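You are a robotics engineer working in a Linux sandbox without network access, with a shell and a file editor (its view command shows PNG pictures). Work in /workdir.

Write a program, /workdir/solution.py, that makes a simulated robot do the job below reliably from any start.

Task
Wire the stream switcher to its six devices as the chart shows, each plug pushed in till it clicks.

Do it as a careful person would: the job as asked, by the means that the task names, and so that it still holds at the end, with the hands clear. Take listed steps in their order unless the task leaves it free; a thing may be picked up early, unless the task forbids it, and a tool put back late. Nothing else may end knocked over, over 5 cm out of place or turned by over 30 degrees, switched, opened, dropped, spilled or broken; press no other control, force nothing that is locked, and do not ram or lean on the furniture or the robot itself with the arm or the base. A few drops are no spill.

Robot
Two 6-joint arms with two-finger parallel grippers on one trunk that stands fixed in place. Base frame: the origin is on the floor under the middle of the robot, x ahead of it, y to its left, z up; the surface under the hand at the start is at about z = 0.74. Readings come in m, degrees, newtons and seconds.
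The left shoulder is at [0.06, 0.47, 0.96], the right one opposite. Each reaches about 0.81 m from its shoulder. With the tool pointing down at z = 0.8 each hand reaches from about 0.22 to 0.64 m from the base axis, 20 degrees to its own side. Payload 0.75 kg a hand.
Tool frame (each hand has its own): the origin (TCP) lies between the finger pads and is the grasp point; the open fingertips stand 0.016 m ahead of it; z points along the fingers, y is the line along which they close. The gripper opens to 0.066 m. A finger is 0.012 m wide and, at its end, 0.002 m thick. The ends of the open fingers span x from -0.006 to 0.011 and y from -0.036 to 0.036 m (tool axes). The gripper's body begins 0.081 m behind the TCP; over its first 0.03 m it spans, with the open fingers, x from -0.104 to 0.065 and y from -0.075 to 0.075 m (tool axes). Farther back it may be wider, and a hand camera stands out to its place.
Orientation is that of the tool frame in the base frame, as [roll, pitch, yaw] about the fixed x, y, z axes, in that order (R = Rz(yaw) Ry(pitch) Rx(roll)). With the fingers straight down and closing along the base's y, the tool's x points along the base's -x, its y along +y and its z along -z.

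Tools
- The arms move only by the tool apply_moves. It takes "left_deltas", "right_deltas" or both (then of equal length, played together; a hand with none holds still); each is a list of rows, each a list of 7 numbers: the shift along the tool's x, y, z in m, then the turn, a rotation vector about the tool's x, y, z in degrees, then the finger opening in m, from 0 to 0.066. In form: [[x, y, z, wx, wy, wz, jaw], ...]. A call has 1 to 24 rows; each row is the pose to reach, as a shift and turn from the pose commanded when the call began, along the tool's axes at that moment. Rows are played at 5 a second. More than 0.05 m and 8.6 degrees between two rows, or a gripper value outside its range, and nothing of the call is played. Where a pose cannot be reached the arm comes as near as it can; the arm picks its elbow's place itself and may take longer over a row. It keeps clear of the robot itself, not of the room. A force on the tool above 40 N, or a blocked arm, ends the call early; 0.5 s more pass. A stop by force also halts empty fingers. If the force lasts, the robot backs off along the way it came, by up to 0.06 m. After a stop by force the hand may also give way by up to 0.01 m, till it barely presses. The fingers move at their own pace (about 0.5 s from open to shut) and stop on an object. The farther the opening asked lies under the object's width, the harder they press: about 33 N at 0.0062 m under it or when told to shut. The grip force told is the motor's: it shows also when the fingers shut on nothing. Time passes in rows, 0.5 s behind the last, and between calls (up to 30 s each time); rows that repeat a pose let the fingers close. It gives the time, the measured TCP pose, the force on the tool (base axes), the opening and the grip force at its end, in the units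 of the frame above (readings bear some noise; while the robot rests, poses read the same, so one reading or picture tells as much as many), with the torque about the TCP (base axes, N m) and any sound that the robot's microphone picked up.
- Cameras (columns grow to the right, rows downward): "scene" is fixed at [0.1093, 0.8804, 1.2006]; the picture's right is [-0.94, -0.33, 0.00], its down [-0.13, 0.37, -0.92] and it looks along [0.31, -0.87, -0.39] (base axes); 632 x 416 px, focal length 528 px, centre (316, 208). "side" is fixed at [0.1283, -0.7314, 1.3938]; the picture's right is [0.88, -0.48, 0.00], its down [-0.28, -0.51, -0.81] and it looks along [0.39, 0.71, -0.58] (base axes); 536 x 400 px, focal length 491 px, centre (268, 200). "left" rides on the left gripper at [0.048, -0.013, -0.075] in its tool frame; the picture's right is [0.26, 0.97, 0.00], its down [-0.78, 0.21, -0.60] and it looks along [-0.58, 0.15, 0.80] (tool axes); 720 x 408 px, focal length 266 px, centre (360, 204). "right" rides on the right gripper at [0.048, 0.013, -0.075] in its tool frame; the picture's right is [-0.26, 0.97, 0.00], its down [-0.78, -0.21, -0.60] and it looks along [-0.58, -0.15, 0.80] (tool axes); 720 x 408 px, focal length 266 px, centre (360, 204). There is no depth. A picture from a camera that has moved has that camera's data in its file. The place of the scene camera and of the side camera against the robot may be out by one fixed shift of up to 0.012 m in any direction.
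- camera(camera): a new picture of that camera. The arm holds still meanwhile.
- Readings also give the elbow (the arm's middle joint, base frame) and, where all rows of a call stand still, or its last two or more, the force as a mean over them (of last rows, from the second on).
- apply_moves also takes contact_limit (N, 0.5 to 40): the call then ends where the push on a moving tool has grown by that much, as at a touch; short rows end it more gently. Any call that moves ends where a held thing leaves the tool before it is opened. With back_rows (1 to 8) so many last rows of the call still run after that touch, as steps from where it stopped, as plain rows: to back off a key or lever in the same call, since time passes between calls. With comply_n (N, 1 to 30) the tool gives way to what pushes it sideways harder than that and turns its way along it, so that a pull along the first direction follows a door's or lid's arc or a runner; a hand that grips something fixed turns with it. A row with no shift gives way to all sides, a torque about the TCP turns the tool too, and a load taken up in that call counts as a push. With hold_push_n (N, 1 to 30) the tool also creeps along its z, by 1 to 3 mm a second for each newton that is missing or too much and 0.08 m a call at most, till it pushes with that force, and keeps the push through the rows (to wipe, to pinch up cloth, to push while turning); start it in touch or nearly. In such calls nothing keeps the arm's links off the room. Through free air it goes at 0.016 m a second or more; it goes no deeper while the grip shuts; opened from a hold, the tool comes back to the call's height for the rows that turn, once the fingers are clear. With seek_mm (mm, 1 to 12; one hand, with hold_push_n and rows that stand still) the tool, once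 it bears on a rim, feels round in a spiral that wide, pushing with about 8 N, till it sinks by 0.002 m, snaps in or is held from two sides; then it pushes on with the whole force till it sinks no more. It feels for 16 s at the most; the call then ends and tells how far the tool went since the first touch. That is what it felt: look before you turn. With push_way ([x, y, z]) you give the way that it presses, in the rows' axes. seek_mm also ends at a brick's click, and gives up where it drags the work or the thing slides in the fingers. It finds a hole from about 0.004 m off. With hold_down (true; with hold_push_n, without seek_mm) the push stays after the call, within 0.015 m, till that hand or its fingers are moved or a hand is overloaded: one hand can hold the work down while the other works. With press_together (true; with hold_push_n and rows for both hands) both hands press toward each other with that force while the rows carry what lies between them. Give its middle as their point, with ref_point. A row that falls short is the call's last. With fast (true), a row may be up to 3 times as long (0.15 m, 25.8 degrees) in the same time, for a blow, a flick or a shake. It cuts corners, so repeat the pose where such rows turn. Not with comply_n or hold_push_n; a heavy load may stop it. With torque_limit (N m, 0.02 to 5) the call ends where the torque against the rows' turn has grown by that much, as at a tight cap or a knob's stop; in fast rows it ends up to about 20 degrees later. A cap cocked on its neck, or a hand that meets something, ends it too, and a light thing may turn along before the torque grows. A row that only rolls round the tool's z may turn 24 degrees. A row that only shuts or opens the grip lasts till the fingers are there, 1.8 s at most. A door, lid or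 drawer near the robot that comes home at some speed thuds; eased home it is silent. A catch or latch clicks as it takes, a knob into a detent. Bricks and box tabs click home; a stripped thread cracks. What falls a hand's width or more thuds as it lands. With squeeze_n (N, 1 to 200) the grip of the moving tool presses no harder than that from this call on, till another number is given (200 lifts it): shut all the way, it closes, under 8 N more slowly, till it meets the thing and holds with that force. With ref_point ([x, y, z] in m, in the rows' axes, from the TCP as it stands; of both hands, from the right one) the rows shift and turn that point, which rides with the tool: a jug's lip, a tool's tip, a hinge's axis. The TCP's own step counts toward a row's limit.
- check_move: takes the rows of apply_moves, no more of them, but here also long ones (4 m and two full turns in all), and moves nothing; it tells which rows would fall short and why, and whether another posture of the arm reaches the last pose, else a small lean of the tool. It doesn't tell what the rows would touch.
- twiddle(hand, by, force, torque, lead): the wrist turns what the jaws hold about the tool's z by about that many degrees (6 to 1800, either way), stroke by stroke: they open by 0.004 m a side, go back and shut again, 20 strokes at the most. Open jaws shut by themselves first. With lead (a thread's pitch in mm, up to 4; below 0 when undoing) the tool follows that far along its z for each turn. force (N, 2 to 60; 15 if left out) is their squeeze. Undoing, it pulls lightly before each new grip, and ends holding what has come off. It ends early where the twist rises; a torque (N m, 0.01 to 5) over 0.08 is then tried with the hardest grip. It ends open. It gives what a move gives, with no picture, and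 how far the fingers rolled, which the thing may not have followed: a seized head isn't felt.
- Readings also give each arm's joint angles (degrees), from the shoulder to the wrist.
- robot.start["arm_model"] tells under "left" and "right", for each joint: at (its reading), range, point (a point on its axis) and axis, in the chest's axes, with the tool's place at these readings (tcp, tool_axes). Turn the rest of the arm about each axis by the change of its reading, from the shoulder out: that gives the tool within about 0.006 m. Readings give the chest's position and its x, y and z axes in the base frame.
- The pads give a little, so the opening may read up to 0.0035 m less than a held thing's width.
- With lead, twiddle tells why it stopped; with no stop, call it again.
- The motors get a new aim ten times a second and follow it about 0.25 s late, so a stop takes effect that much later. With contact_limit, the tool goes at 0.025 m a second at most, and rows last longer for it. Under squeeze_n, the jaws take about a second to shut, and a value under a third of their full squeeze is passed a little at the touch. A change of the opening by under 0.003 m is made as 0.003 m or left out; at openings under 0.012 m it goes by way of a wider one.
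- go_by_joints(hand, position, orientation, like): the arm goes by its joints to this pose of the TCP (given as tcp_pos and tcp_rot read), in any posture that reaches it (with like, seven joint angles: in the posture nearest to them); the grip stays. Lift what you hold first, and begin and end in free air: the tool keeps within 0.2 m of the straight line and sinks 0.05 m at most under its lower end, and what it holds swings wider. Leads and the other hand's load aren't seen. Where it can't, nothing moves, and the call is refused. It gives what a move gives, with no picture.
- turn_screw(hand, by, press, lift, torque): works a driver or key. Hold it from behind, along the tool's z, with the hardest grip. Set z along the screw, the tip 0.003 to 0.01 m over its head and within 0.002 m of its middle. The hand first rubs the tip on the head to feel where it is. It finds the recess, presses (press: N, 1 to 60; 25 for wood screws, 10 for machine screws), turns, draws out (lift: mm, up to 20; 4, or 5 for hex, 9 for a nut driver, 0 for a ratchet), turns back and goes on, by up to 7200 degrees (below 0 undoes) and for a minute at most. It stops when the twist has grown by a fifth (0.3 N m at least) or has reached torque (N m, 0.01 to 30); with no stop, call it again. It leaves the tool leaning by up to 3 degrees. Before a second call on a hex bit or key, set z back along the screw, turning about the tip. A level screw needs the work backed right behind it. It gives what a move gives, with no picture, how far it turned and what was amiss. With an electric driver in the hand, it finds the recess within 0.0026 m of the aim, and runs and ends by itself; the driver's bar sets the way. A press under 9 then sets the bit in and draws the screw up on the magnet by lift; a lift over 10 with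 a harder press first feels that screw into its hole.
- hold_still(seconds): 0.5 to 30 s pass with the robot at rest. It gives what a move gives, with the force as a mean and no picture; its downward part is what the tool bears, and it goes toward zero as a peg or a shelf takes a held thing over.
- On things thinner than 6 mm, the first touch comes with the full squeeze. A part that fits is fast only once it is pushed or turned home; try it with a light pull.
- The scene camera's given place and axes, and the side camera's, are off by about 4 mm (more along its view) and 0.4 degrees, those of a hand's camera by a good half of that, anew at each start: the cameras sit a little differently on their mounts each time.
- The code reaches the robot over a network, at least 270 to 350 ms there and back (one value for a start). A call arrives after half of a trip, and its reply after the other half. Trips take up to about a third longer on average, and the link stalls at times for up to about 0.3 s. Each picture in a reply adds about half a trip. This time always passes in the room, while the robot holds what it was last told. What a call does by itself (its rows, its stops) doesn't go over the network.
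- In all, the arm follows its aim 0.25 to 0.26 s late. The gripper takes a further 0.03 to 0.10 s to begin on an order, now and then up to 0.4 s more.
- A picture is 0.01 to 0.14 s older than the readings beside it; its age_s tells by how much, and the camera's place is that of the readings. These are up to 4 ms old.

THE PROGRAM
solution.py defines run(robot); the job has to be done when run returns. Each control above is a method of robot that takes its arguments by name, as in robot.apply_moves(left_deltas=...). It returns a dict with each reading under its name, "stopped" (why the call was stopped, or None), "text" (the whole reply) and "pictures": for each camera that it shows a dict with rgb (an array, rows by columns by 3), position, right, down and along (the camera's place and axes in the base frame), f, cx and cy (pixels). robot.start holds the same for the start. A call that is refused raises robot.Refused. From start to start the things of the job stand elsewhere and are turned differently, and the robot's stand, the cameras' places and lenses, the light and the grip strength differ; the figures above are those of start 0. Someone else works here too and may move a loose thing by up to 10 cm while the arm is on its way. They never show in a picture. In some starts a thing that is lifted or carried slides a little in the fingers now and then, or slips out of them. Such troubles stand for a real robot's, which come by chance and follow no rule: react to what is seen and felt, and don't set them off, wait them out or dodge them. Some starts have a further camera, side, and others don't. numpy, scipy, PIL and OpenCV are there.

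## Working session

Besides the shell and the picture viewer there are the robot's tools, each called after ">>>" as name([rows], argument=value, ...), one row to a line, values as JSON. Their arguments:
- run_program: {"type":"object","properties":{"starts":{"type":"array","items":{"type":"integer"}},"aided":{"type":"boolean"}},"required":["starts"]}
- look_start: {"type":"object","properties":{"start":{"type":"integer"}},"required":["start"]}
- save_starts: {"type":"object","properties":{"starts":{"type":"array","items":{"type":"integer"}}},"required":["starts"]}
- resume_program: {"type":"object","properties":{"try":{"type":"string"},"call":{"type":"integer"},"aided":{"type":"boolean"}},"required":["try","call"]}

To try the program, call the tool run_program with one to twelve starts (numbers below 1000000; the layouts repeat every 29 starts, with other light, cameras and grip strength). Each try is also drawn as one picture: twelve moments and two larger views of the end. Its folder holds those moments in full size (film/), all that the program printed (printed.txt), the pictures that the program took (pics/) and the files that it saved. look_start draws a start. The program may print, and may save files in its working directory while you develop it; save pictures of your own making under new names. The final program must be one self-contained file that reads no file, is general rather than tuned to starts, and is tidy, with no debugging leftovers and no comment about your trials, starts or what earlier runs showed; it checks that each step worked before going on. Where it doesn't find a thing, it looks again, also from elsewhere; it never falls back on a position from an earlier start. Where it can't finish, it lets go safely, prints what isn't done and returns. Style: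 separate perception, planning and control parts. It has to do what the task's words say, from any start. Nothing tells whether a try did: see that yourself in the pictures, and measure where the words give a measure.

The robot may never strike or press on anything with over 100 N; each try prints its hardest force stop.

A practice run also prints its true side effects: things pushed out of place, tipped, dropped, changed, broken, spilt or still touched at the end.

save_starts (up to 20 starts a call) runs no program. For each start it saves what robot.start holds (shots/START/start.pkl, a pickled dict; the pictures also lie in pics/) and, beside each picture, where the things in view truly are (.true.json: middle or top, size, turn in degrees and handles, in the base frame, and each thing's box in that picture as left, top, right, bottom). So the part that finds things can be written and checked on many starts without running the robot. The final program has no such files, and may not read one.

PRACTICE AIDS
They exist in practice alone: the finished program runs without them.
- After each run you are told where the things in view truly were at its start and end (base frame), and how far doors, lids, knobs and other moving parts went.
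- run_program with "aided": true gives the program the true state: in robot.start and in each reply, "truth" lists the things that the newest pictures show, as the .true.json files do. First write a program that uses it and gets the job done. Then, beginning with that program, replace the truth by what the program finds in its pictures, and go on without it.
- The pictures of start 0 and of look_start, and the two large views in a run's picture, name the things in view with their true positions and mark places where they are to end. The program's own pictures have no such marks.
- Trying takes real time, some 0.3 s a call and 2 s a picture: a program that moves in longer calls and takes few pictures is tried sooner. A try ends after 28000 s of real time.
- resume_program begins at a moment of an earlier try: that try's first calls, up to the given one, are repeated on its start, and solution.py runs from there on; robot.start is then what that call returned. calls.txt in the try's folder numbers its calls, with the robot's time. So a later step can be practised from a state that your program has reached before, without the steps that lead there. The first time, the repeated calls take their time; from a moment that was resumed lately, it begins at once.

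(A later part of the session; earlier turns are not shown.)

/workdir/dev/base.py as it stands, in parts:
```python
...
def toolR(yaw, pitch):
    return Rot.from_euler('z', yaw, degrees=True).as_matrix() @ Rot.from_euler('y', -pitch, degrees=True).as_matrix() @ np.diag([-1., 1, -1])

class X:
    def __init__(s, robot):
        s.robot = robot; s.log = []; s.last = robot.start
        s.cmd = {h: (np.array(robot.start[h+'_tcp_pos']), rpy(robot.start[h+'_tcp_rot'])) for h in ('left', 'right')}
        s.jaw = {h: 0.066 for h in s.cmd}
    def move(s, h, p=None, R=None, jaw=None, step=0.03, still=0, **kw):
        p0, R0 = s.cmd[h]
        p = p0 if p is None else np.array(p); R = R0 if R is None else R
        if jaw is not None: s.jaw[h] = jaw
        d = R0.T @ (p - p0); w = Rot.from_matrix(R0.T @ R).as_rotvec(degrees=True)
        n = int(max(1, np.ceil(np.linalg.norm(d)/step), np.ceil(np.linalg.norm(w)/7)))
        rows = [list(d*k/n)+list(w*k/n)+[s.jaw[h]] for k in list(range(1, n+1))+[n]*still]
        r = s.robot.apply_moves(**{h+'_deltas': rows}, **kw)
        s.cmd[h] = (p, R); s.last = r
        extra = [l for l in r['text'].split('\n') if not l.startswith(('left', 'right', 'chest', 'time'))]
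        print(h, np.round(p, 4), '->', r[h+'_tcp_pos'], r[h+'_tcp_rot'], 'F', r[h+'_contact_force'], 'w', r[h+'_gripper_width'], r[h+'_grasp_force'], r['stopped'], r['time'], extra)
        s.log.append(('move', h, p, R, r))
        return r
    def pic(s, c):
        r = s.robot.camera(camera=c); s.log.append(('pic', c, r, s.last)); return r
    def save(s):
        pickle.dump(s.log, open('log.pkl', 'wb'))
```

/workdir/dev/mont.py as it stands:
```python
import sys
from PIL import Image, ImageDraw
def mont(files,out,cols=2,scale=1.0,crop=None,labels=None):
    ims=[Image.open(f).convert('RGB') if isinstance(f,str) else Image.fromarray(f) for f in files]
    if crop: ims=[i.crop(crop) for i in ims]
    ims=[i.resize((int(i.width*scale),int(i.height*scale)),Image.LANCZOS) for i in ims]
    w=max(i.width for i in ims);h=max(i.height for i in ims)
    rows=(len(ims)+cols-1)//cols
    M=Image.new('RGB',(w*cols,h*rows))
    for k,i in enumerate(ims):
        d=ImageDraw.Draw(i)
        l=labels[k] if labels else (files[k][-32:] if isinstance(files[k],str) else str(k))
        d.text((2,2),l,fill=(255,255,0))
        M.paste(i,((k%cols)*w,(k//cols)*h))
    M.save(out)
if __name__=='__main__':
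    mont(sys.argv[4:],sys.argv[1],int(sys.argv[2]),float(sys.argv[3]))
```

>>> run_program(starts=[0], aided=true)

```text
start 0: the program ran to its end; ended at 66 s after 64 calls; force stops 0; side effects: none; picture: runs/005_start0/film.png
truly, at the start (base frame, m): yellow lead middle [0.346, 0.283, 0.744]; yellow plug middle [0.47, 0.308, 0.746], turned -94.0 degrees; yellow plug middle [0.465, 0.238, 0.746], turned -94.0 degrees; red lead middle [0.343, -0.02, 0.743]; red plug middle [0.464, 0.012, 0.746], turned -92.0 degrees; red plug middle [0.462, -0.058, 0.746], turned -92.0 degrees; purple lead middle [0.334, 0.357, 0.744]; purple plug middle [0.452, 0.421, 0.747], turned -76.0 degrees; purple plug middle [0.469, 0.353, 0.747], turned -77.0 degrees; white lead middle [0.319, 0.136, 0.743]; white plug middle [0.437, 0.177, 0.746], turned -87.0 degrees; white plug middle [0.441, 0.107, 0.746], turned -87.0 degrees; blue lead middle [0.36, -0.312, 0.743]; blue plug middle [0.485, -0.29, 0.746], turned -96.0 degrees; blue plug middle [0.477, -0.36, 0.746], turned -96.0 degrees; green lead middle [0.388, -0.141, 0.743]
truly, at the end (base frame, m): yellow lead middle [0.347, 0.284, 0.744]; yellow plug middle [0.47, 0.308, 0.746], turned -94.0 degrees; yellow plug middle [0.467, 0.244, 0.746], turned -93.0 degrees; red lead middle [0.343, -0.02, 0.743]; red plug middle [0.464, 0.012, 0.746], turned -92.0 degrees; red plug middle [0.462, -0.058, 0.746], turned -92.0 degrees; purple lead middle [0.336, 0.358, 0.744]; purple plug middle [0.454, 0.435, 0.747], turned -69.0 degrees; purple plug middle [0.469, 0.353, 0.747], turned -77.0 degrees; white lead middle [0.319, 0.133, 0.743]; white plug middle [0.437, 0.177, 0.746], turned -87.0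 degrees; white plug middle [0.439, 0.094, 0.746], turned -91.0 degrees; blue lead middle [0.36, -0.312, 0.743]; blue plug middle [0.485, -0.29, 0.746], turned -96.0 degrees; blue plug middle [0.477, -0.36, 0.746], turned -96.0 degrees; green lead middle [0.388, -0.141, 0.743]
-179.9, 24.0, 176.0] F [2.2, -2.6, -4.8] w 0.04 0.0 None 23.4 []
left [0.4382 0.1069 0.8196] -> [0.4388, 0.1103, 0.821] [179.8, 9.8, -177.2] F [-8.2, 8.2, 1.9] w 0.04 0.0 None 25.9 []
left [0.4382 0.1069 0.7796] -> [0.4413, 0.1068, 0.7852] [-179.8, 9.9, -177.1] F [-2.6, 3.7, 3.2] w 0.04 0.0 None 27.8 []
left [0.4382 0.1069 0.7596] -> [0.442, 0.1061, 0.7686] [-179.7, 10.2, -177.0] F [-3.6, 4.4, 8.3] w 0.0403 0.9 None 30.0 []
left [0.4382 0.1069 0.7596] -> [0.4446, 0.1061, 0.7686] [-179.5, 10.7, -176.9] F [-0.6, 2.6, 7.2] w 0.0 24.0 None 32.1 []
left [0.4382 0.1069 0.7716] -> [0.4421, 0.1077, 0.7687] [179.9, 10.0, -176.8] F [2.7, -2.2, -1.6] w 0.0 23.9 None 33.8 []
left [0.4882 0.1069 0.7746] -> [0.4867, 0.1071, 0.7755] [179.9, 9.8, -176.8] F [-11.1, 8.8, 2.4] w 0.0 24.4 None 35.6 []
left [0.4382 0.1069 0.9096] -> [0.4419, 0.1089, 0.9012] [179.2, 9.4, -177.2] F [7.4, -6.4, -2.5] w 0.0 23.2 None 38.6 []
left [0.4382 0.1069 0.7626] -> [0.4433, 0.1048, 0.7706] [-179.4, 10.3, -176.7] F [2.1, -1.3, 2.8] w 0.0 23.8 None 41.5 []
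left [0.4382 0.1069 0.7626] -> [0.4432, 0.1051, 0.77] [-179.6, 10.4, -176.6] F [1.9, -0.3, 3.8] w 0.04 0.1 None 42.8 []
left [0.4382 0.1069 0.8196] -> [0.4358, 0.1109, 0.8081] [179.0, 8.9, -176.7] F [0.3, -0.3, -5.7] w 0.04 0.1 None 43.9 []
left [0.4361 0.4168 0.8202] -> [0.4375, 0.4115, 0.8156] [-179.5, 34.5, -165.8] F [6.4, -3.6, -3.2] w 0.04 0.2 None 47.6 []
left [0.4361 0.4168 0.7802] -> [0.4395, 0.4092, 0.783] [-178.5, 35.2, -165.4] F [2.6, -1.3, 2.7] w 0.04 0.0 None 49.4 []
left [0.4361 0.4168 0.7602] -> [0.443, 0.4084, 0.773] [-178.4, 36.8, -166.0] F [-8.8, 0.5, 21.7] w 0.0398 0.0 None 51.7 []
left [0.4361 0.4168 0.7602] -> [0.4381, 0.4097, 0.7632] [-178.8, 35.2, -165.9] F [-0.1, -0.1, 3.3] w 0.0 26.1 None 53.8 []
left [0.4361 0.4168 0.7722] -> [0.4365, 0.4112, 0.7691] [-179.0, 34.5, -165.5] F [3.9, -1.5, -7.9] w 0.0 25.3 None 55.5 []
left [0.4861 0.4168 0.7752] -> [0.4833, 0.4115, 0.7753] [-178.9, 34.6, -165.4] F [-6.1, 0.3, 2.3] w 0.0 26.0 None 57.4 []
left [0.4361 0.4168 0.9102] -> [0.436, 0.4163, 0.9082] [-179.0, 34.4, -164.8] F [6.4, -1.7, -3.1] w 0.0 26.3 None 60.3 []
left [0.4361 0.4168 0.7632] -> [0.4373, 0.4136, 0.7659] [-178.7, 34.7, -165.0] F [-0.8, 1.2, 3.8] w 0.0 26.2 None 63.2 []
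left [0.4361 0.4168 0.7632] -> [0.4384, 0.4134, 0.7664] [-178.5, 35.1, -164.9] F [0.6, 0.4, 3.0] w 0.04 0.0 None 64.4 []
left [0.4361 0.4168 0.8202] -> [0.4371, 0.4147, 0.8156] [-179.5, 34.7, -165.8] F [4.3, -1.0, -5.4] w 0.04 0.0 None 65.8 []
```

```bash
cd /workdir && head -8 runs/005_start0/printed.txt | cut -c1-200;  python3 dev/mont.py view/a.png 3 0.9 $(ls runs/005_start0/pics/*_left.png | sed -n '2,7p;9,11p')
```

```text
right [ 0.3 -0.3  1. ] -> [0.2997, -0.2973, 1.0005] [179.7, -0.3, 179.8] F [5.2, 5.6, 2.2] w 0.0659 0.0 None 2.3 []
left [0.4583 0.2385 0.8204] -> [0.4598, 0.2334, 0.827] [-179.3, 25.4, 175.8] F [1.1, -0.7, 3.6] w 0.04 0.0 None 5.3 []
left [0.4583 0.2385 0.7804] -> [0.4607, 0.2336, 0.7869] [-179.3, 25.6, 176.1] F [1.4, -1.5, 3.3] w 0.04 0.1 None 7.2 []
left [0.4583 0.2385 0.7604] -> [0.4613, 0.2328, 0.7695] [-179.2, 25.8, 175.9] F [-3.3, 0.4, 11.2] w 0.04 0.1 None 9.5 []
left [0.4583 0.2385 0.7604] -> [0.4608, 0.2333, 0.7662] [-179.1, 25.7, 176.1] F [1.6, -1.0, 3.3] w 0.0 25.7 None 11.6 []
left [0.4583 0.2385 0.7724] -> [0.4572, 0.2357, 0.7668] [-179.7, 24.6, 176.2] F [5.0, -4.0, -5.9] w 0.0 25.8 None 13.3 []
left [0.5083 0.2385 0.7754] -> [0.5045, 0.2351, 0.7762] [-179.5, 24.7, 176.2] F [-8.0, 4.7, 2.4] w 0.0 25.9 None 15.2 []
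left [0.4583 0.2385 0.9104] -> [0.4611, 0.2375, 0.9055] [-179.8, 24.5, 176.5] F [8.6, -5.7, -1.4] w 0.0 26.0 None 18.0 []
```

View /workdir/view/a.png

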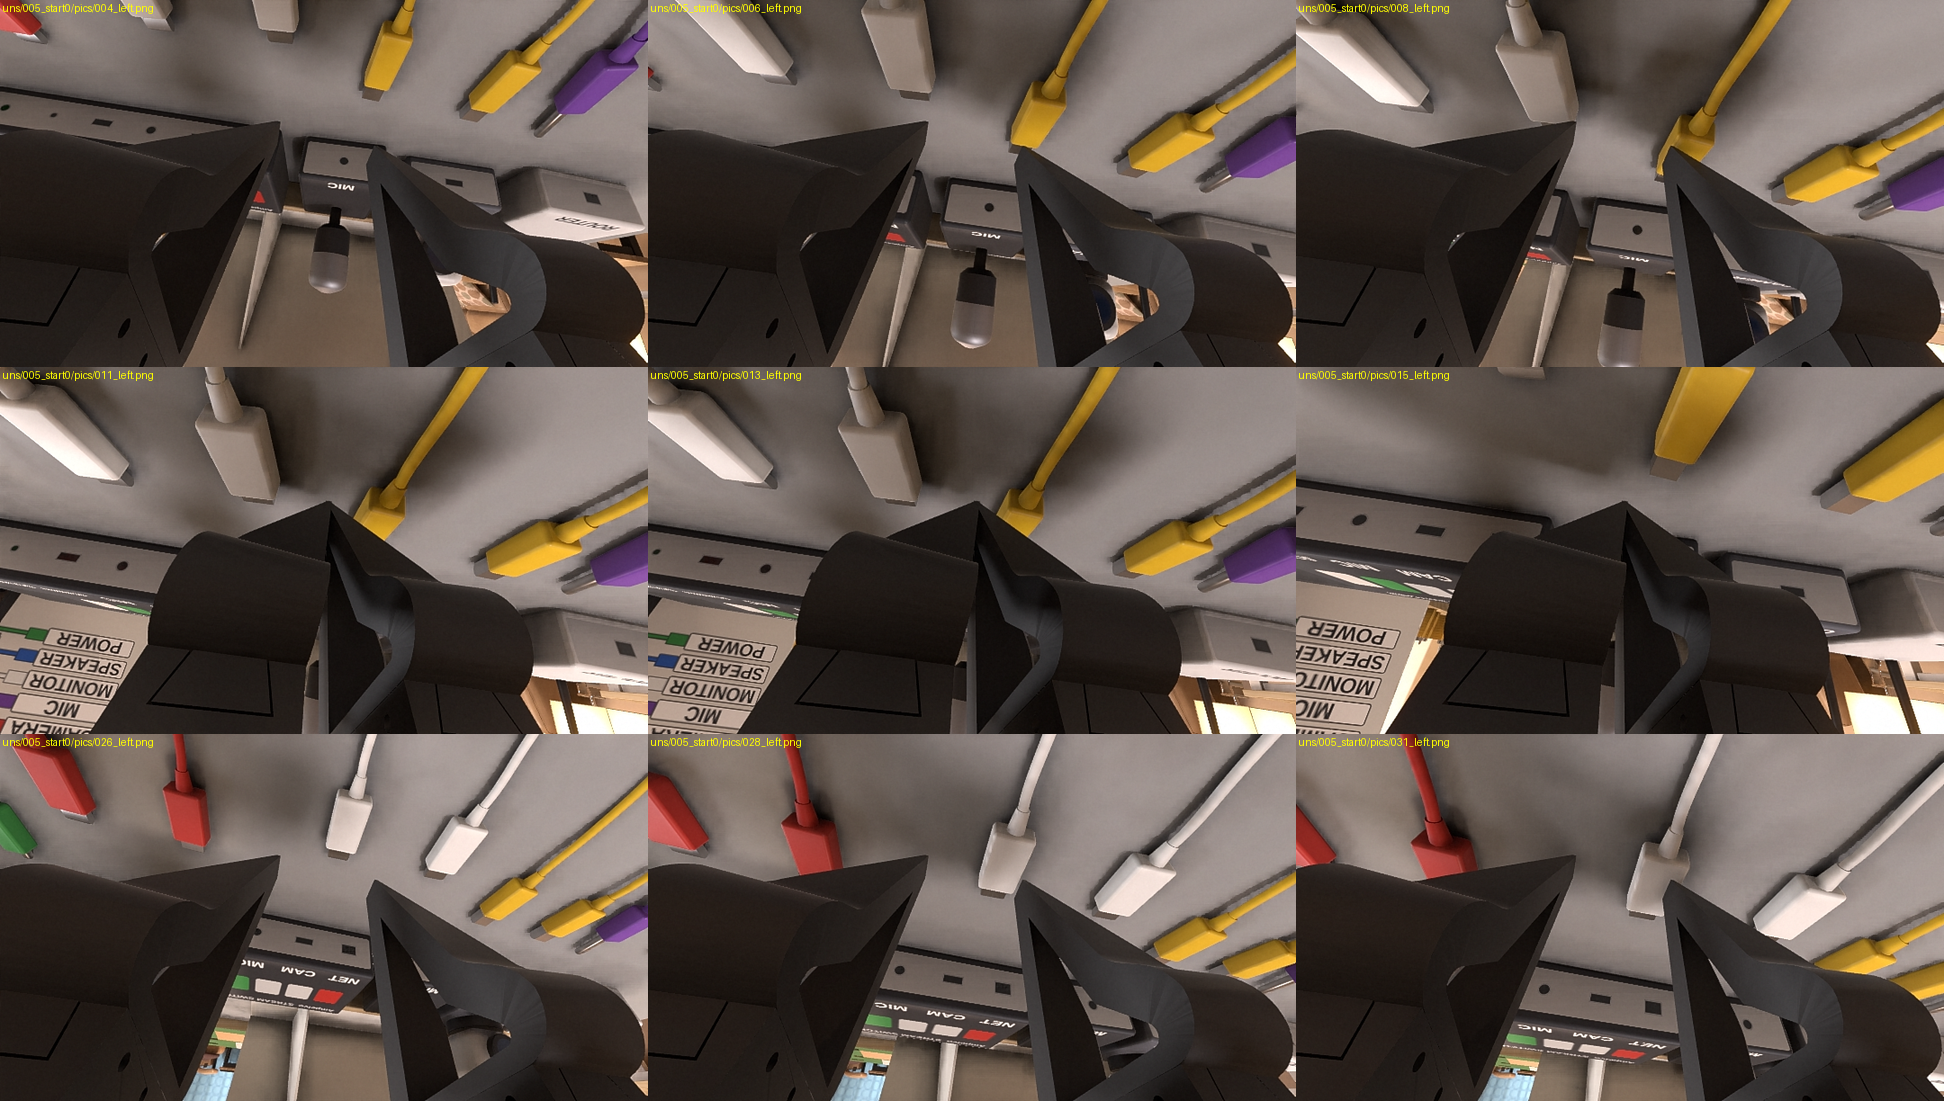

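```bash
cd /workdir && cat > dev/util.py <<'E'
import pickle, json, glob, numpy as np, cv2
from PIL import Image
def start(s): return pickle.load(open(f'/workdir/shots/{s}/start.pkl','rb'))
def camR(p): 
    R=np.stack([p['right'],p['down'],p['along']],1); u,_,v=np.linalg.svd(R); return u@v
def proj(p,P):
    q=(np.asarray(P)-p['position'])@camR(p); return q[...,:2]/q[...,2:]*p['f']+[p['cx'],p['cy']]
def back(p,uv,z):
    uv=np.asarray(uv,float); d=np.concatenate([(uv-[p['cx'],p['cy']])/p['f'],np.ones(uv.shape[:-1]+(1,))],-1)@camR(p).T
    return p['position']+d*((z-p['position'][2])/d[...,2:])
def ortho(p,z,x0,x1,y0,y1,res):
    X,Y=np.meshgrid(np.arange(x1,x0,-res),np.arange(y1,y0,-res),indexing='ij')
    uv=proj(p,np.stack([X,Y,0*X+z],-1)).astype(np.float32)-0.5
    return cv2.remap(p['rgb'],uv[...,0],uv[...,1],cv2.INTER_CUBIC)
def loadpic(f):
    p={k:(np.array(v) if isinstance(v,list) else v) for k,v in json.load(open(f[:-4]+'.json')).items()}
    p['rgb']=np.array(Image.open(f).convert('RGB')); return p
E
cd dev && python3 - <<'E'
from util import *
from mont import mont
np.set_printoptions(precision=4,suppress=True)
p=start(6)['pictures']['scene']
pts=np.array([(216,1025),(401,912),(555,836),(670,775),(705,751),(735,728),(764,706),(790,686),(816,667),(884,590),(931,565)])/3
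for z in (0.755,0.76): print(back(p,pts,z)[:,:2].T)
print('bottom corners',back(p,np.array([(128,1140),(300,1020),(340,1000),(456,925),(512,906),(591,850),(645,830),(827,688),(865,630),(900,605),(912,602),(943,583)])/3,0.74)[:,:2].T)
ims=[ortho(start(s)['pictures']['scene'],0.775,0.5,0.72,-0.5,0.5,0.0006) for s in (1,14,15,20,25,26)]
mont(ims,'../view/a.png',1,0.8)
E
```

```text
[[ 0.5887  0.5845  0.5663  0.5531  0.5528  0.5546  0.5563  0.5581  0.5592
   0.5938  0.5873]
 [ 0.4086  0.2957  0.1929  0.0929  0.0496  0.0052 -0.041  -0.0864 -0.1334
  -0.3586 -0.4582]]
[[ 0.5816  0.5773  0.5595  0.5464  0.5462  0.5479  0.5496  0.5514  0.5525
   0.5866  0.5801]
 [ 0.4159  0.3047  0.2035  0.105   0.0624  0.0187 -0.0268 -0.0715 -0.1177
  -0.3395 -0.4376]]
bottom corners [[ 0.5789  0.58    0.5756  0.5722  0.5589  0.5585  0.5451  0.552   0.5831
   0.5844  0.5784  0.5756]
 [ 0.4666  0.3721  0.3521  0.2726  0.2457  0.172   0.1381 -0.135  -0.2874
  -0.371  -0.3838 -0.4566]]
```

View /workdir/view/a.png

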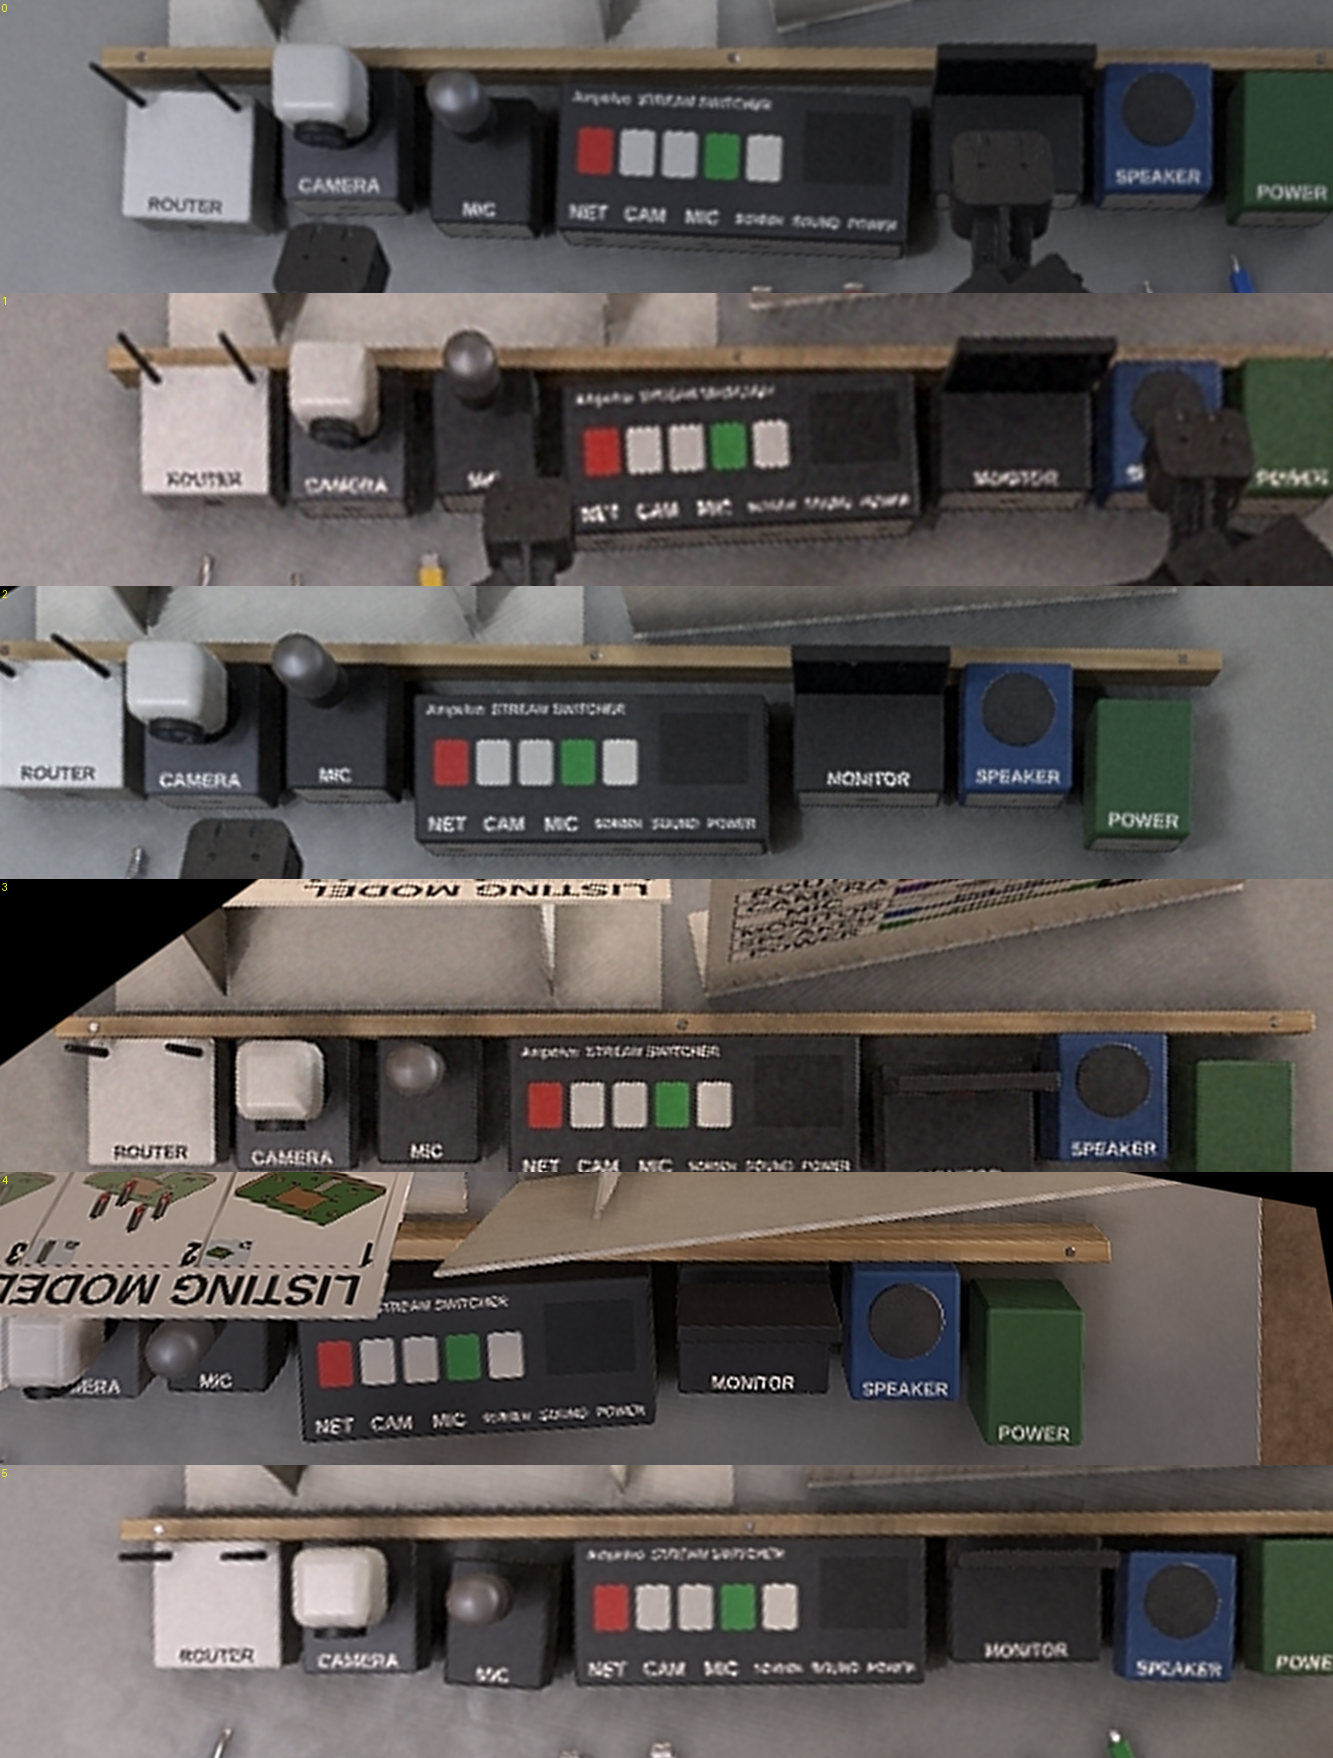

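```bash
cd /workdir/dev && python3 - <<'E'
from util import *
from mont import mont
R='../runs/004_start0/pics/'
def c(f,x,y,w=160,h=110,g=1.5):
    im=loadpic(f)['rgb'][y-h//2:y+h//2,x-w//2:x+w//2]
    return np.clip(im*g,0,255).astype(np.uint8)[::-1,::-1].copy()
R5='../runs/005_start0/pics/'
ims=[c(R+'008_left.png',305,185),c(R+'017_left.png',320,185),c(R+'025_left.png',335,185),c(R+'017_left.png',630,235),
c(R+'043_right.png',355,205,g=2),c(R+'052_right.png',378,205,g=2),c(R+'060_right.png',385,200,g=2),c(R+'068_right.png',410,185,g=2),
c(R5+'008_left.png',560,185),c(R5+'008_left.png',640,200),c(R+'052_right.png',105,90,g=2),c(R+'060_right.png',320,90,g=2)]
mont(ims,'../view/a.png',4,3)
E
```

```text
(no output)
```

View /workdir/view/a.png

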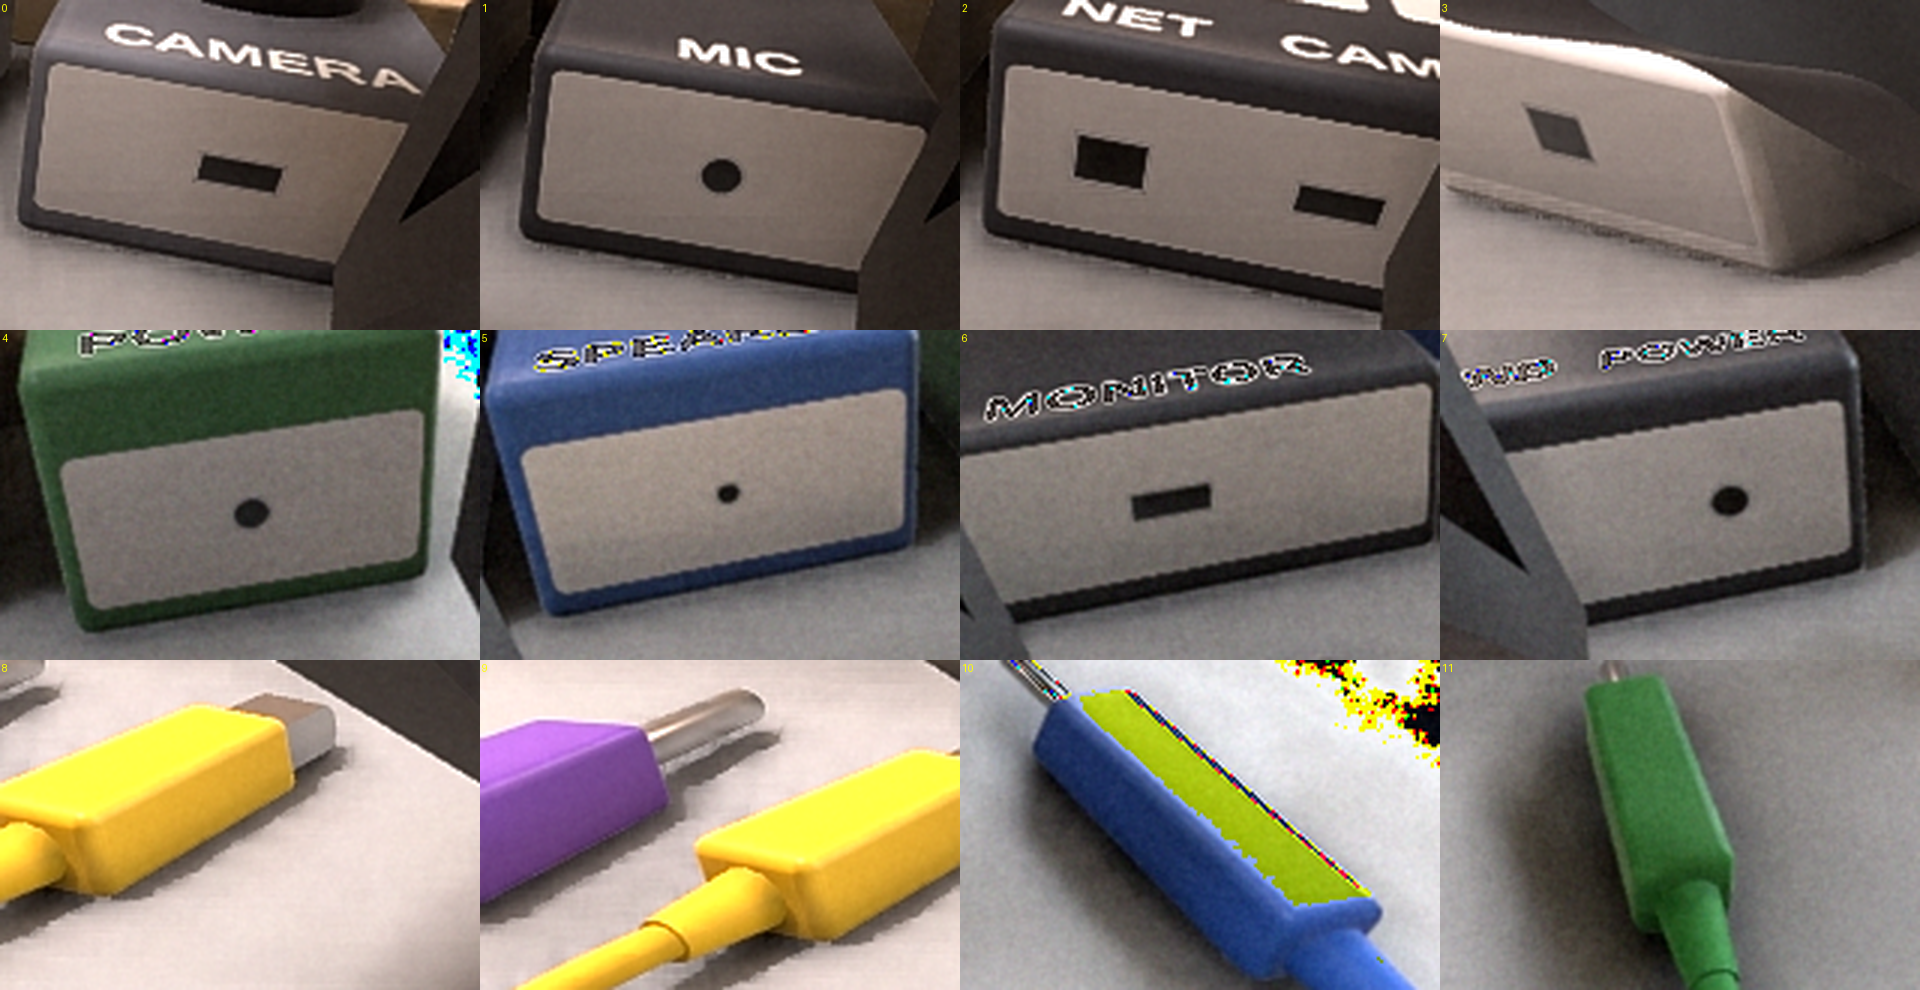

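```bash
cd /workdir && sed -i "s/^        print(h, np.round(p, 4)/        if s.verbose: print(h, np.round(p, 4)/; s/s.robot = robot; s.log = \[\]/s.robot = robot; s.verbose = True; s.log = []/" dev/base.py && cat > dev/e2.py <<'E'
def run(robot):
    x = X(robot); x.verbose = False
    rng = np.random.default_rng(int(abs(robot.start['left_tcp_pos'][0])*1e4))
    x.move('right', [0.3, -0.3, 1.0], toolR(0, 0), 0.0)
    for h, s in (('left', 1), ('right', -1)):
        for k, y in enumerate((0.36, 0.30, 0.24, 0.18, 0.12, 0.06, 0.03, 0.09, 0.15, 0.22, 0.28, 0.34)):
            if k < 6:
                x.move(h, [0.46, s*y, 0.90], toolR(0, 20), 0.0, still=1)
            else:
                x.move(h, [0.47+rng.uniform(-.02, .01), s*y, 0.84+rng.uniform(-.01, .03)], toolR(rng.uniform(-15, 15), rng.uniform(28, 42)), 0.0, still=1)
            x.pic(h)
        base = np.array([0.47, s*0.12, 0.84])
        for d in np.array([[0, 1, 0], [0, -1, 0], [0, 0, 1], [0, 0, -1], [1, 0, 0], [-1, 0, 0]]):
            x.move(h, base+0.02*d, toolR(0, 35)); x.move(h, base, still=1); x.pic(h)
        x.move(h, [0.38, s*0.3, 0.9], toolR(0, 0))
        for j in (0.0, 0.012, 0.02, 0.03, 0.045, 0.066):
            x.move(h, jaw=j, still=2); x.pic(h)
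        x.move(h, [0.3, s*0.3, 1.0], toolR(0, 0))
    x.save()
E
cat dev/base.py dev/e2.py > solution.py
```

```text
(no output)
```

>>> run_program(starts=[1,2,15])

```text
start 1: the program ran to its end; ended at 124 s after 113 calls; force stops 0; side effects: none; picture: runs/006_start1/film.png
truly, at the start (base frame, m): yellow lead middle [0.319, 0.2, 0.744]; yellow plug middle [0.438, 0.203, 0.746], turned -106.0 degrees; yellow plug middle [0.433, 0.133, 0.746], turned -107.0 degrees; red lead middle [0.359, -0.12, 0.743]; red plug middle [0.477, -0.08, 0.746], turned -88.0 degrees; red plug middle [0.48, -0.15, 0.746], turned -88.0 degrees; purple lead middle [0.311, 0.301, 0.745]; purple plug middle [0.443, 0.341, 0.747], turned -88.0 degrees; purple plug middle [0.437, 0.271, 0.747], turned -85.0 degrees; white lead middle [0.348, 0.064, 0.743]; white plug middle [0.472, 0.076, 0.746], turned -101.0 degrees; white plug middle [0.459, 0.007, 0.746], turned -101.0 degrees; blue lead middle [0.375, -0.453, 0.743]; blue plug middle [0.48, -0.383, 0.746], turned -72.0 degrees; blue plug middle [0.502, -0.45, 0.746], turned -72.0 degrees; green lead middle [0.362, -0.299, 0.743]
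truly, at the end (base frame, m): yellow lead middle [0.319, 0.2, 0.744]; yellow plug middle [0.438, 0.203, 0.746], turned -106.0 degrees; yellow plug middle [0.433, 0.133, 0.746], turned -107.0 degrees; red lead middle [0.359, -0.12, 0.743]; red plug middle [0.477, -0.08, 0.746], turned -88.0 degrees; red plug middle [0.48, -0.15, 0.746], turned -88.0 degrees; purple lead middle [0.311, 0.301, 0.745]; purple plug middle [0.443, 0.341, 0.747], turned -88.0 degrees; purple plug middle [0.437, 0.271, 0.747], turned -85.0 degrees; white lead middle [0.348, 0.064, 0.743]; white plug middle [0.472, 0.076, 0.746], turned -101.0 degrees; white plug middle [0.459, 0.007, 0.746], turned -101.0 degrees; blue lead middle [0.375, -0.453, 0.743]; blue plug middle [0.48, -0.383, 0.746], turned -72.0 degrees; blue plug middle [0.502, -0.45, 0.746], turned -72.0 degrees; green lead middle [0.362, -0.299, 0.743]

start 2: the program ran to its end; ended at 131 s after 113 calls; force stops 0; side effects: none; picture: runs/006_start2/film.png
truly, at the start (base frame, m): yellow lead middle [0.347, 0.16, 0.743]; yellow plug middle [0.456, 0.218, 0.746], turned -80.0 degrees; yellow plug middle [0.476, 0.151, 0.746], turned -79.0 degrees; red lead middle [0.321, -0.1, 0.745]; red plug middle [0.441, -0.06, 0.747], turned -89.0 degrees; red plug middle [0.441, -0.134, 0.746], turned -90.0 degrees; purple lead middle [0.338, 0.238, 0.745]; purple plug middle [0.426, 0.342, 0.747], turned -56.0 degrees; purple plug middle [0.463, 0.281, 0.747], turned -53.0 degrees; white lead middle [0.34, -0.026, 0.743]; white plug middle [0.423, 0.065, 0.746], turned -60.0 degrees; white plug middle [0.462, 0.006, 0.746], turned -60.0 degrees; blue lead middle [0.267, -0.333, 0.742]; blue plug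 middle [0.389, -0.366, 0.746], turned -121.0 degrees; blue plug middle [0.353, -0.426, 0.746], turned -122.0 degrees; green lead middle [0.365, -0.257, 0.743]
truly, at the end (base frame, m): yellow lead middle [0.347, 0.16, 0.743]; yellow plug middle [0.456, 0.218, 0.746], turned -80.0 degrees; yellow plug middle [0.476, 0.151, 0.746], turned -79.0 degrees; red lead middle [0.321, -0.1, 0.745]; red plug middle [0.441, -0.06, 0.747], turned -89.0 degrees; red plug middle [0.441, -0.134, 0.746], turned -90.0 degrees; purple lead middle [0.338, 0.238, 0.745]; purple plug middle [0.426, 0.342, 0.747], turned -56.0 degrees; purple plug middle [0.463, 0.281, 0.747], turned -53.0 degrees; white lead middle [0.34, -0.026, 0.743]; white plug middle [0.423, 0.065, 0.746], turned -60.0 degrees; white plug middle [0.462, 0.006, 0.746], turned -60.0 degrees; blue lead middle [0.267, -0.333, 0.742]; blue plug middle [0.389, -0.366, 0.746], turned -121.0 degrees; blue plug middle [0.353, -0.426, 0.746], turned -122.0 degrees; green lead middle [0.365, -0.257, 0.743]

start 15: the program ran to its end; ended at 128 s after 113 calls; force stops 0; side effects: none; picture: runs/006_start15/film.png
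truly, at the start (base frame, m): yellow lead middle [0.332, 0.247, 0.743]; yellow plug middle [0.454, 0.278, 0.746], turned -92.0 degrees; yellow plug middle [0.452, 0.208, 0.746], turned -92.0 degrees; red lead middle [0.318, -0.056, 0.744]; red plug middle [0.42, 0.026, 0.746], turned -61.0 degrees; red plug middle [0.438, -0.051, 0.747], turned -67.0 degrees; purple lead middle [0.359, 0.398, 0.743]; purple plug middle [0.494, 0.402, 0.747], turned -103.0 degrees; purple plug middle [0.477, 0.334, 0.747], turned -103.0 degrees; white lead middle [0.328, 0.1, 0.743]; white plug middle [0.442, 0.151, 0.746], turned -82.0 degrees; white plug middle [0.452, 0.082, 0.746], turned -82.0 degrees; blue lead middle [0.309, -0.258, 0.743]; blue plug middle [0.43, -0.286, 0.746], turned -117.0 degrees; blue plug middle [0.404, -0.344, 0.746], turned -119.0 degrees; green lead middle [0.331, -0.127, 0.744]
truly, at the end (base frame, m): yellow lead middle [0.332, 0.247, 0.743]; yellow plug middle [0.454, 0.278, 0.746], turned -92.0 degrees; yellow plug middle [0.452, 0.208, 0.746], turned -92.0 degrees; red lead middle [0.318, -0.056, 0.744]; red plug middle [0.42, 0.026, 0.746], turned -61.0 degrees; red plug middle [0.438, -0.051, 0.747], turned -67.0 degrees; purple lead middle [0.359, 0.398, 0.743]; purple plug middle [0.494, 0.402, 0.747], turned -103.0 degrees; purple plug middle [0.477, 0.334, 0.747], turned -103.0 degrees; white lead middle [0.328, 0.1, 0.743]; white plug middle [0.442, 0.151, 0.746], turned -82.0 degrees; white plug middle [0.452, 0.082, 0.746], turned -82.0 degrees; blue lead middle [0.309, -0.258, 0.743]; blue plug middle [0.43, -0.286, 0.746], turned -117.0 degrees; blue plug middle [0.404, -0.344, 0.746], turned -119.0 degrees; green lead middle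 [0.331, -0.127, 0.744]
```

```bash
ls /workdir/runs
```

```text
003_start0
004_start0
005_start0
006_start1
006_start15
006_start2
```

```bash
cd /workdir/dev && cat >> util.py <<'E'
def runpics(run):
    out=[]
    for e in pickle.load(open(f'/workdir/runs/{run}/log.pkl','rb')):
        if e[0]=='move': last=e[4]
        if e[0]=='pic':
            h=e[1]; p=dict(e[2]['pictures'][h]); p['hand']=h
            if h in('left','right'):
                p['q']=np.array(last[h+'_joint angles']); p['jaw']=last[h+'_gripper_width']; p['tcp']=np.array(last[h+'_tcp_pos']); p['rot']=last[h+'_tcp_rot']; p['force']=last[h+'_contact_force']
            out.append(p)
    return out
def gain(im,g): return np.clip(im.astype(float)*g,0,255).astype(np.uint8)
E
python3 - <<'E'
from util import *
from mont import mont
P=runpics('006_start1')
mont([gain(P[i]['rgb'],1.3) for i in (0,4,8,12,18,19,20,21,22,23,24+4,24+8)],'../view/a.png',3,0.88)
E
```

```text
(no output)
```

View /workdir/view/a.png

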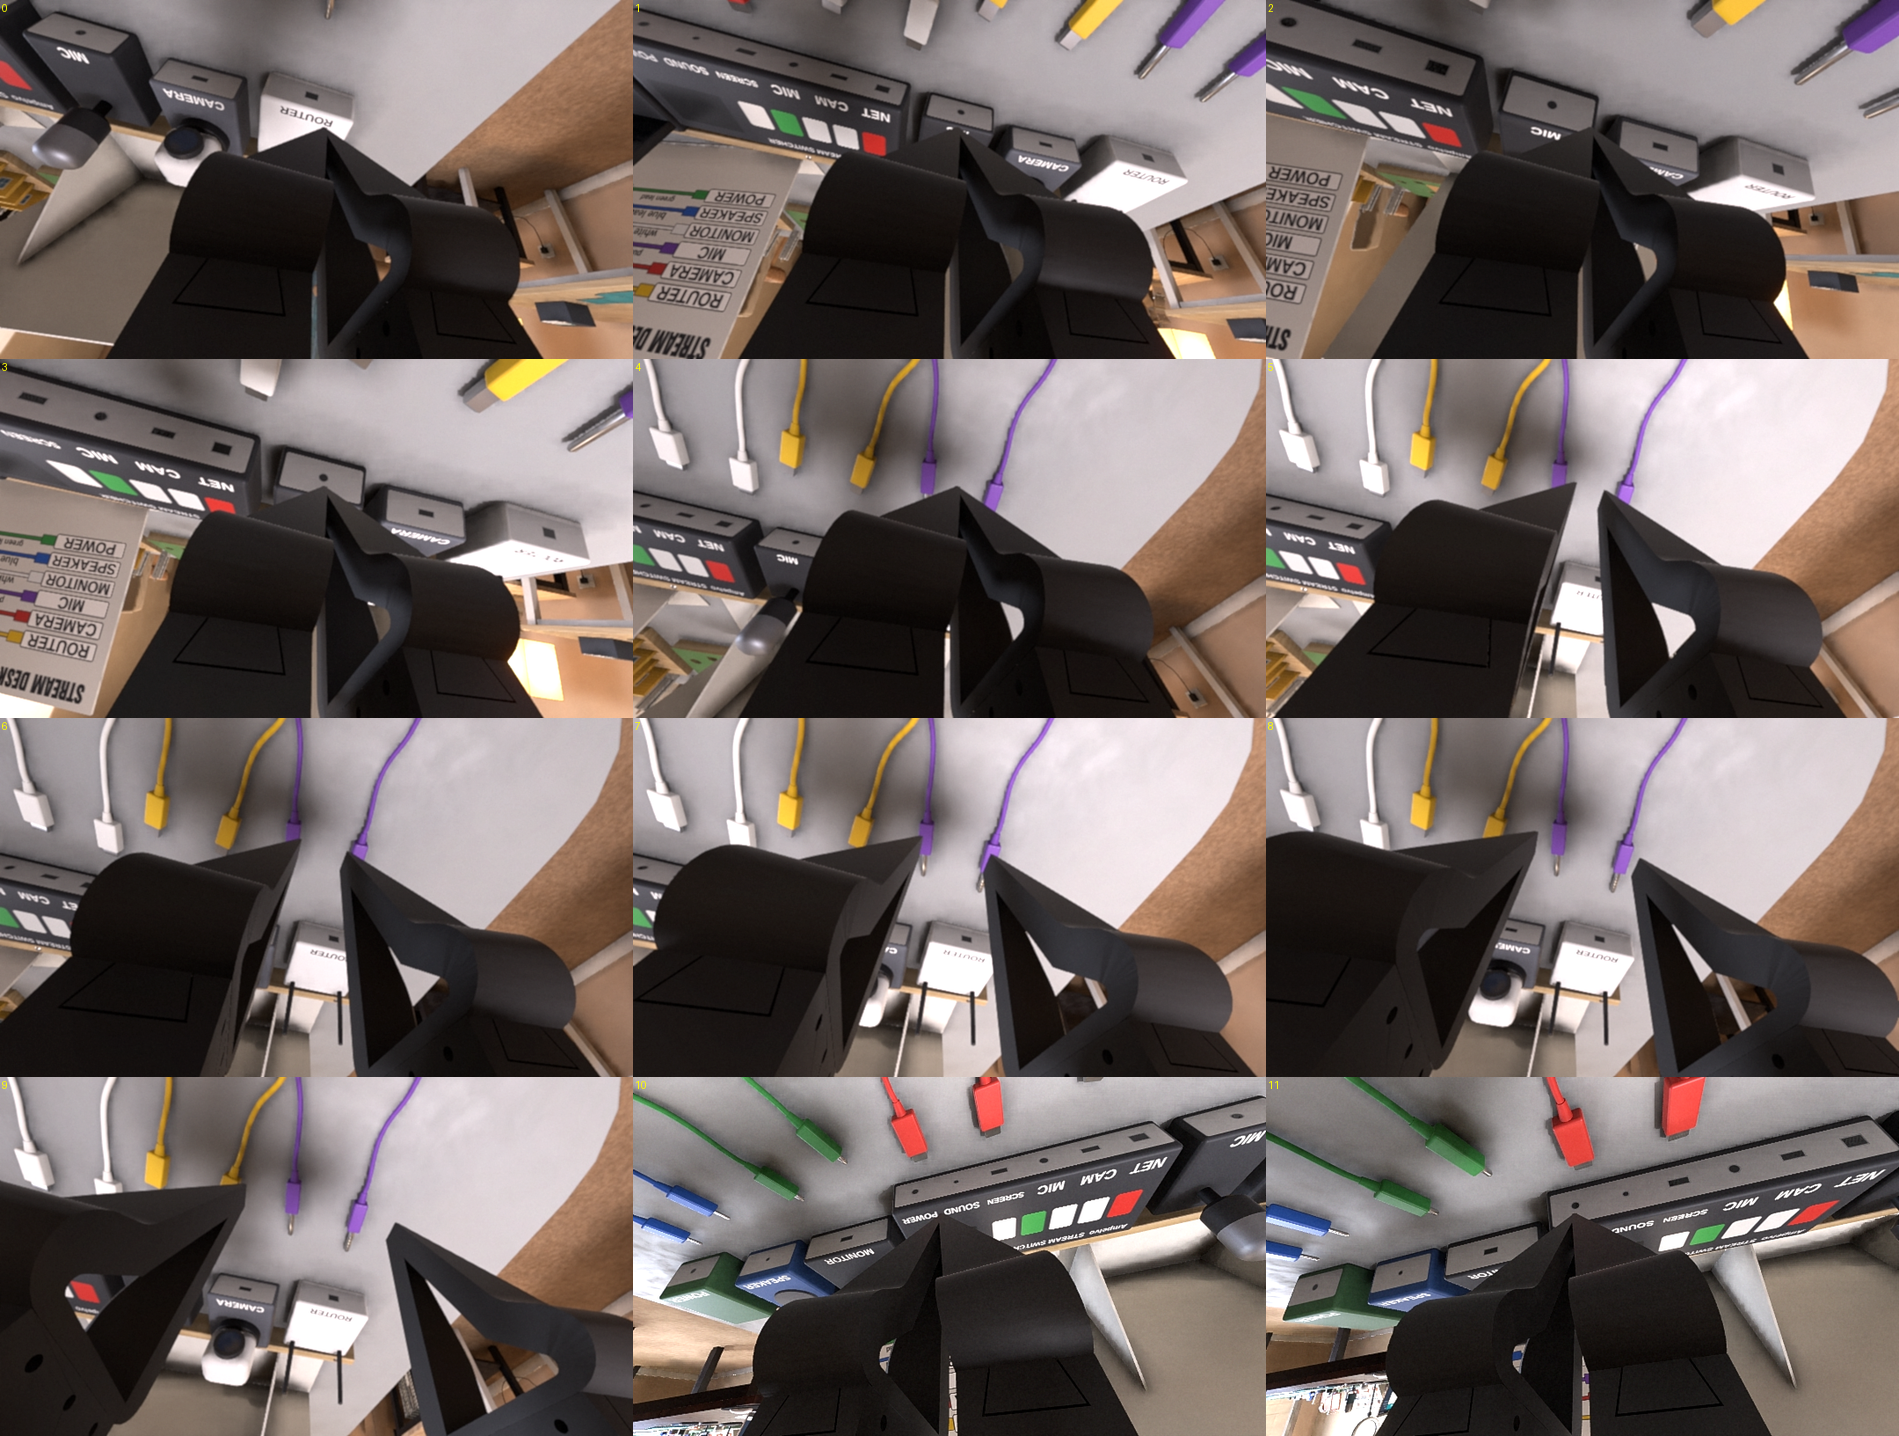

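```bash
cd /workdir/dev && python3 - <<'E'
from util import *
from mont import mont
P=runpics('006_start1')
ims=[]
for i in (19,22):
    im=cv2.resize((255*(P[i]['rgb']/255.)**0.6).astype(np.uint8),None,fx=2,fy=2,interpolation=cv2.INTER_CUBIC)
    for u in range(0,720,40): cv2.line(im,(2*u,200),(2*u,816),(0,255,255),1); cv2.putText(im,str(u),(2*u+2,215),0,0.45,(255,0,0),1)
    for v in range(120,408,40): cv2.line(im,(0,2*v),(1440,2*v),(0,255,255),1); cv2.putText(im,str(v),(2,2*v-2),0,0.45,(255,0,0),1)
    ims.append(im[200:]); print(P[i]['jaw'])
mont(ims,'../view/a.png',1,1)
from scipy.spatial.transform import Rotation as Rot
for run in ('006_start1','006_start2'):
  P=runpics(run)
  for h in ('left','right'):
    a=[];b=[]
    for p in P:
        if p['hand']!=h: continue
        R=Rot.from_euler('xyz',p['rot'],degrees=True).as_matrix(); a.append(R.T@(p['position']-p['tcp'])); b.append(R.T@camR(p))
    print(h,np.mean(a,0).round(5),np.std(a,0).round(5),np.mean(b,0).T.round(4).tolist())
E
```

```text
0.0119
0.0449
left [ 0.04744 -0.01291 -0.07551] [0.00021 0.0002  0.00024] [[0.2541, 0.9672, 0.0001], [-0.7761, 0.204, -0.5967], [-0.5771, 0.1515, 0.8025]]
right [ 0.04743  0.01312 -0.07569] [0.00021 0.00016 0.00015] [[-0.2579, 0.9662, 0.0], [-0.775, -0.2069, -0.5971], [-0.5769, -0.1541, 0.8022]]
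left [ 0.04768 -0.01254 -0.07559] [0.0002  0.00013 0.00016] [[0.2553, 0.9669, -0.0015], [-0.7766, 0.2042, -0.596], [-0.576, 0.1533, 0.803]]
right [ 0.04709  0.01243 -0.07551] [0.00019 0.00017 0.00024] [[-0.2567, 0.9665, -0.0005], [-0.7763, -0.2065, -0.5956], [-0.5757, -0.1525, 0.8033]]
```

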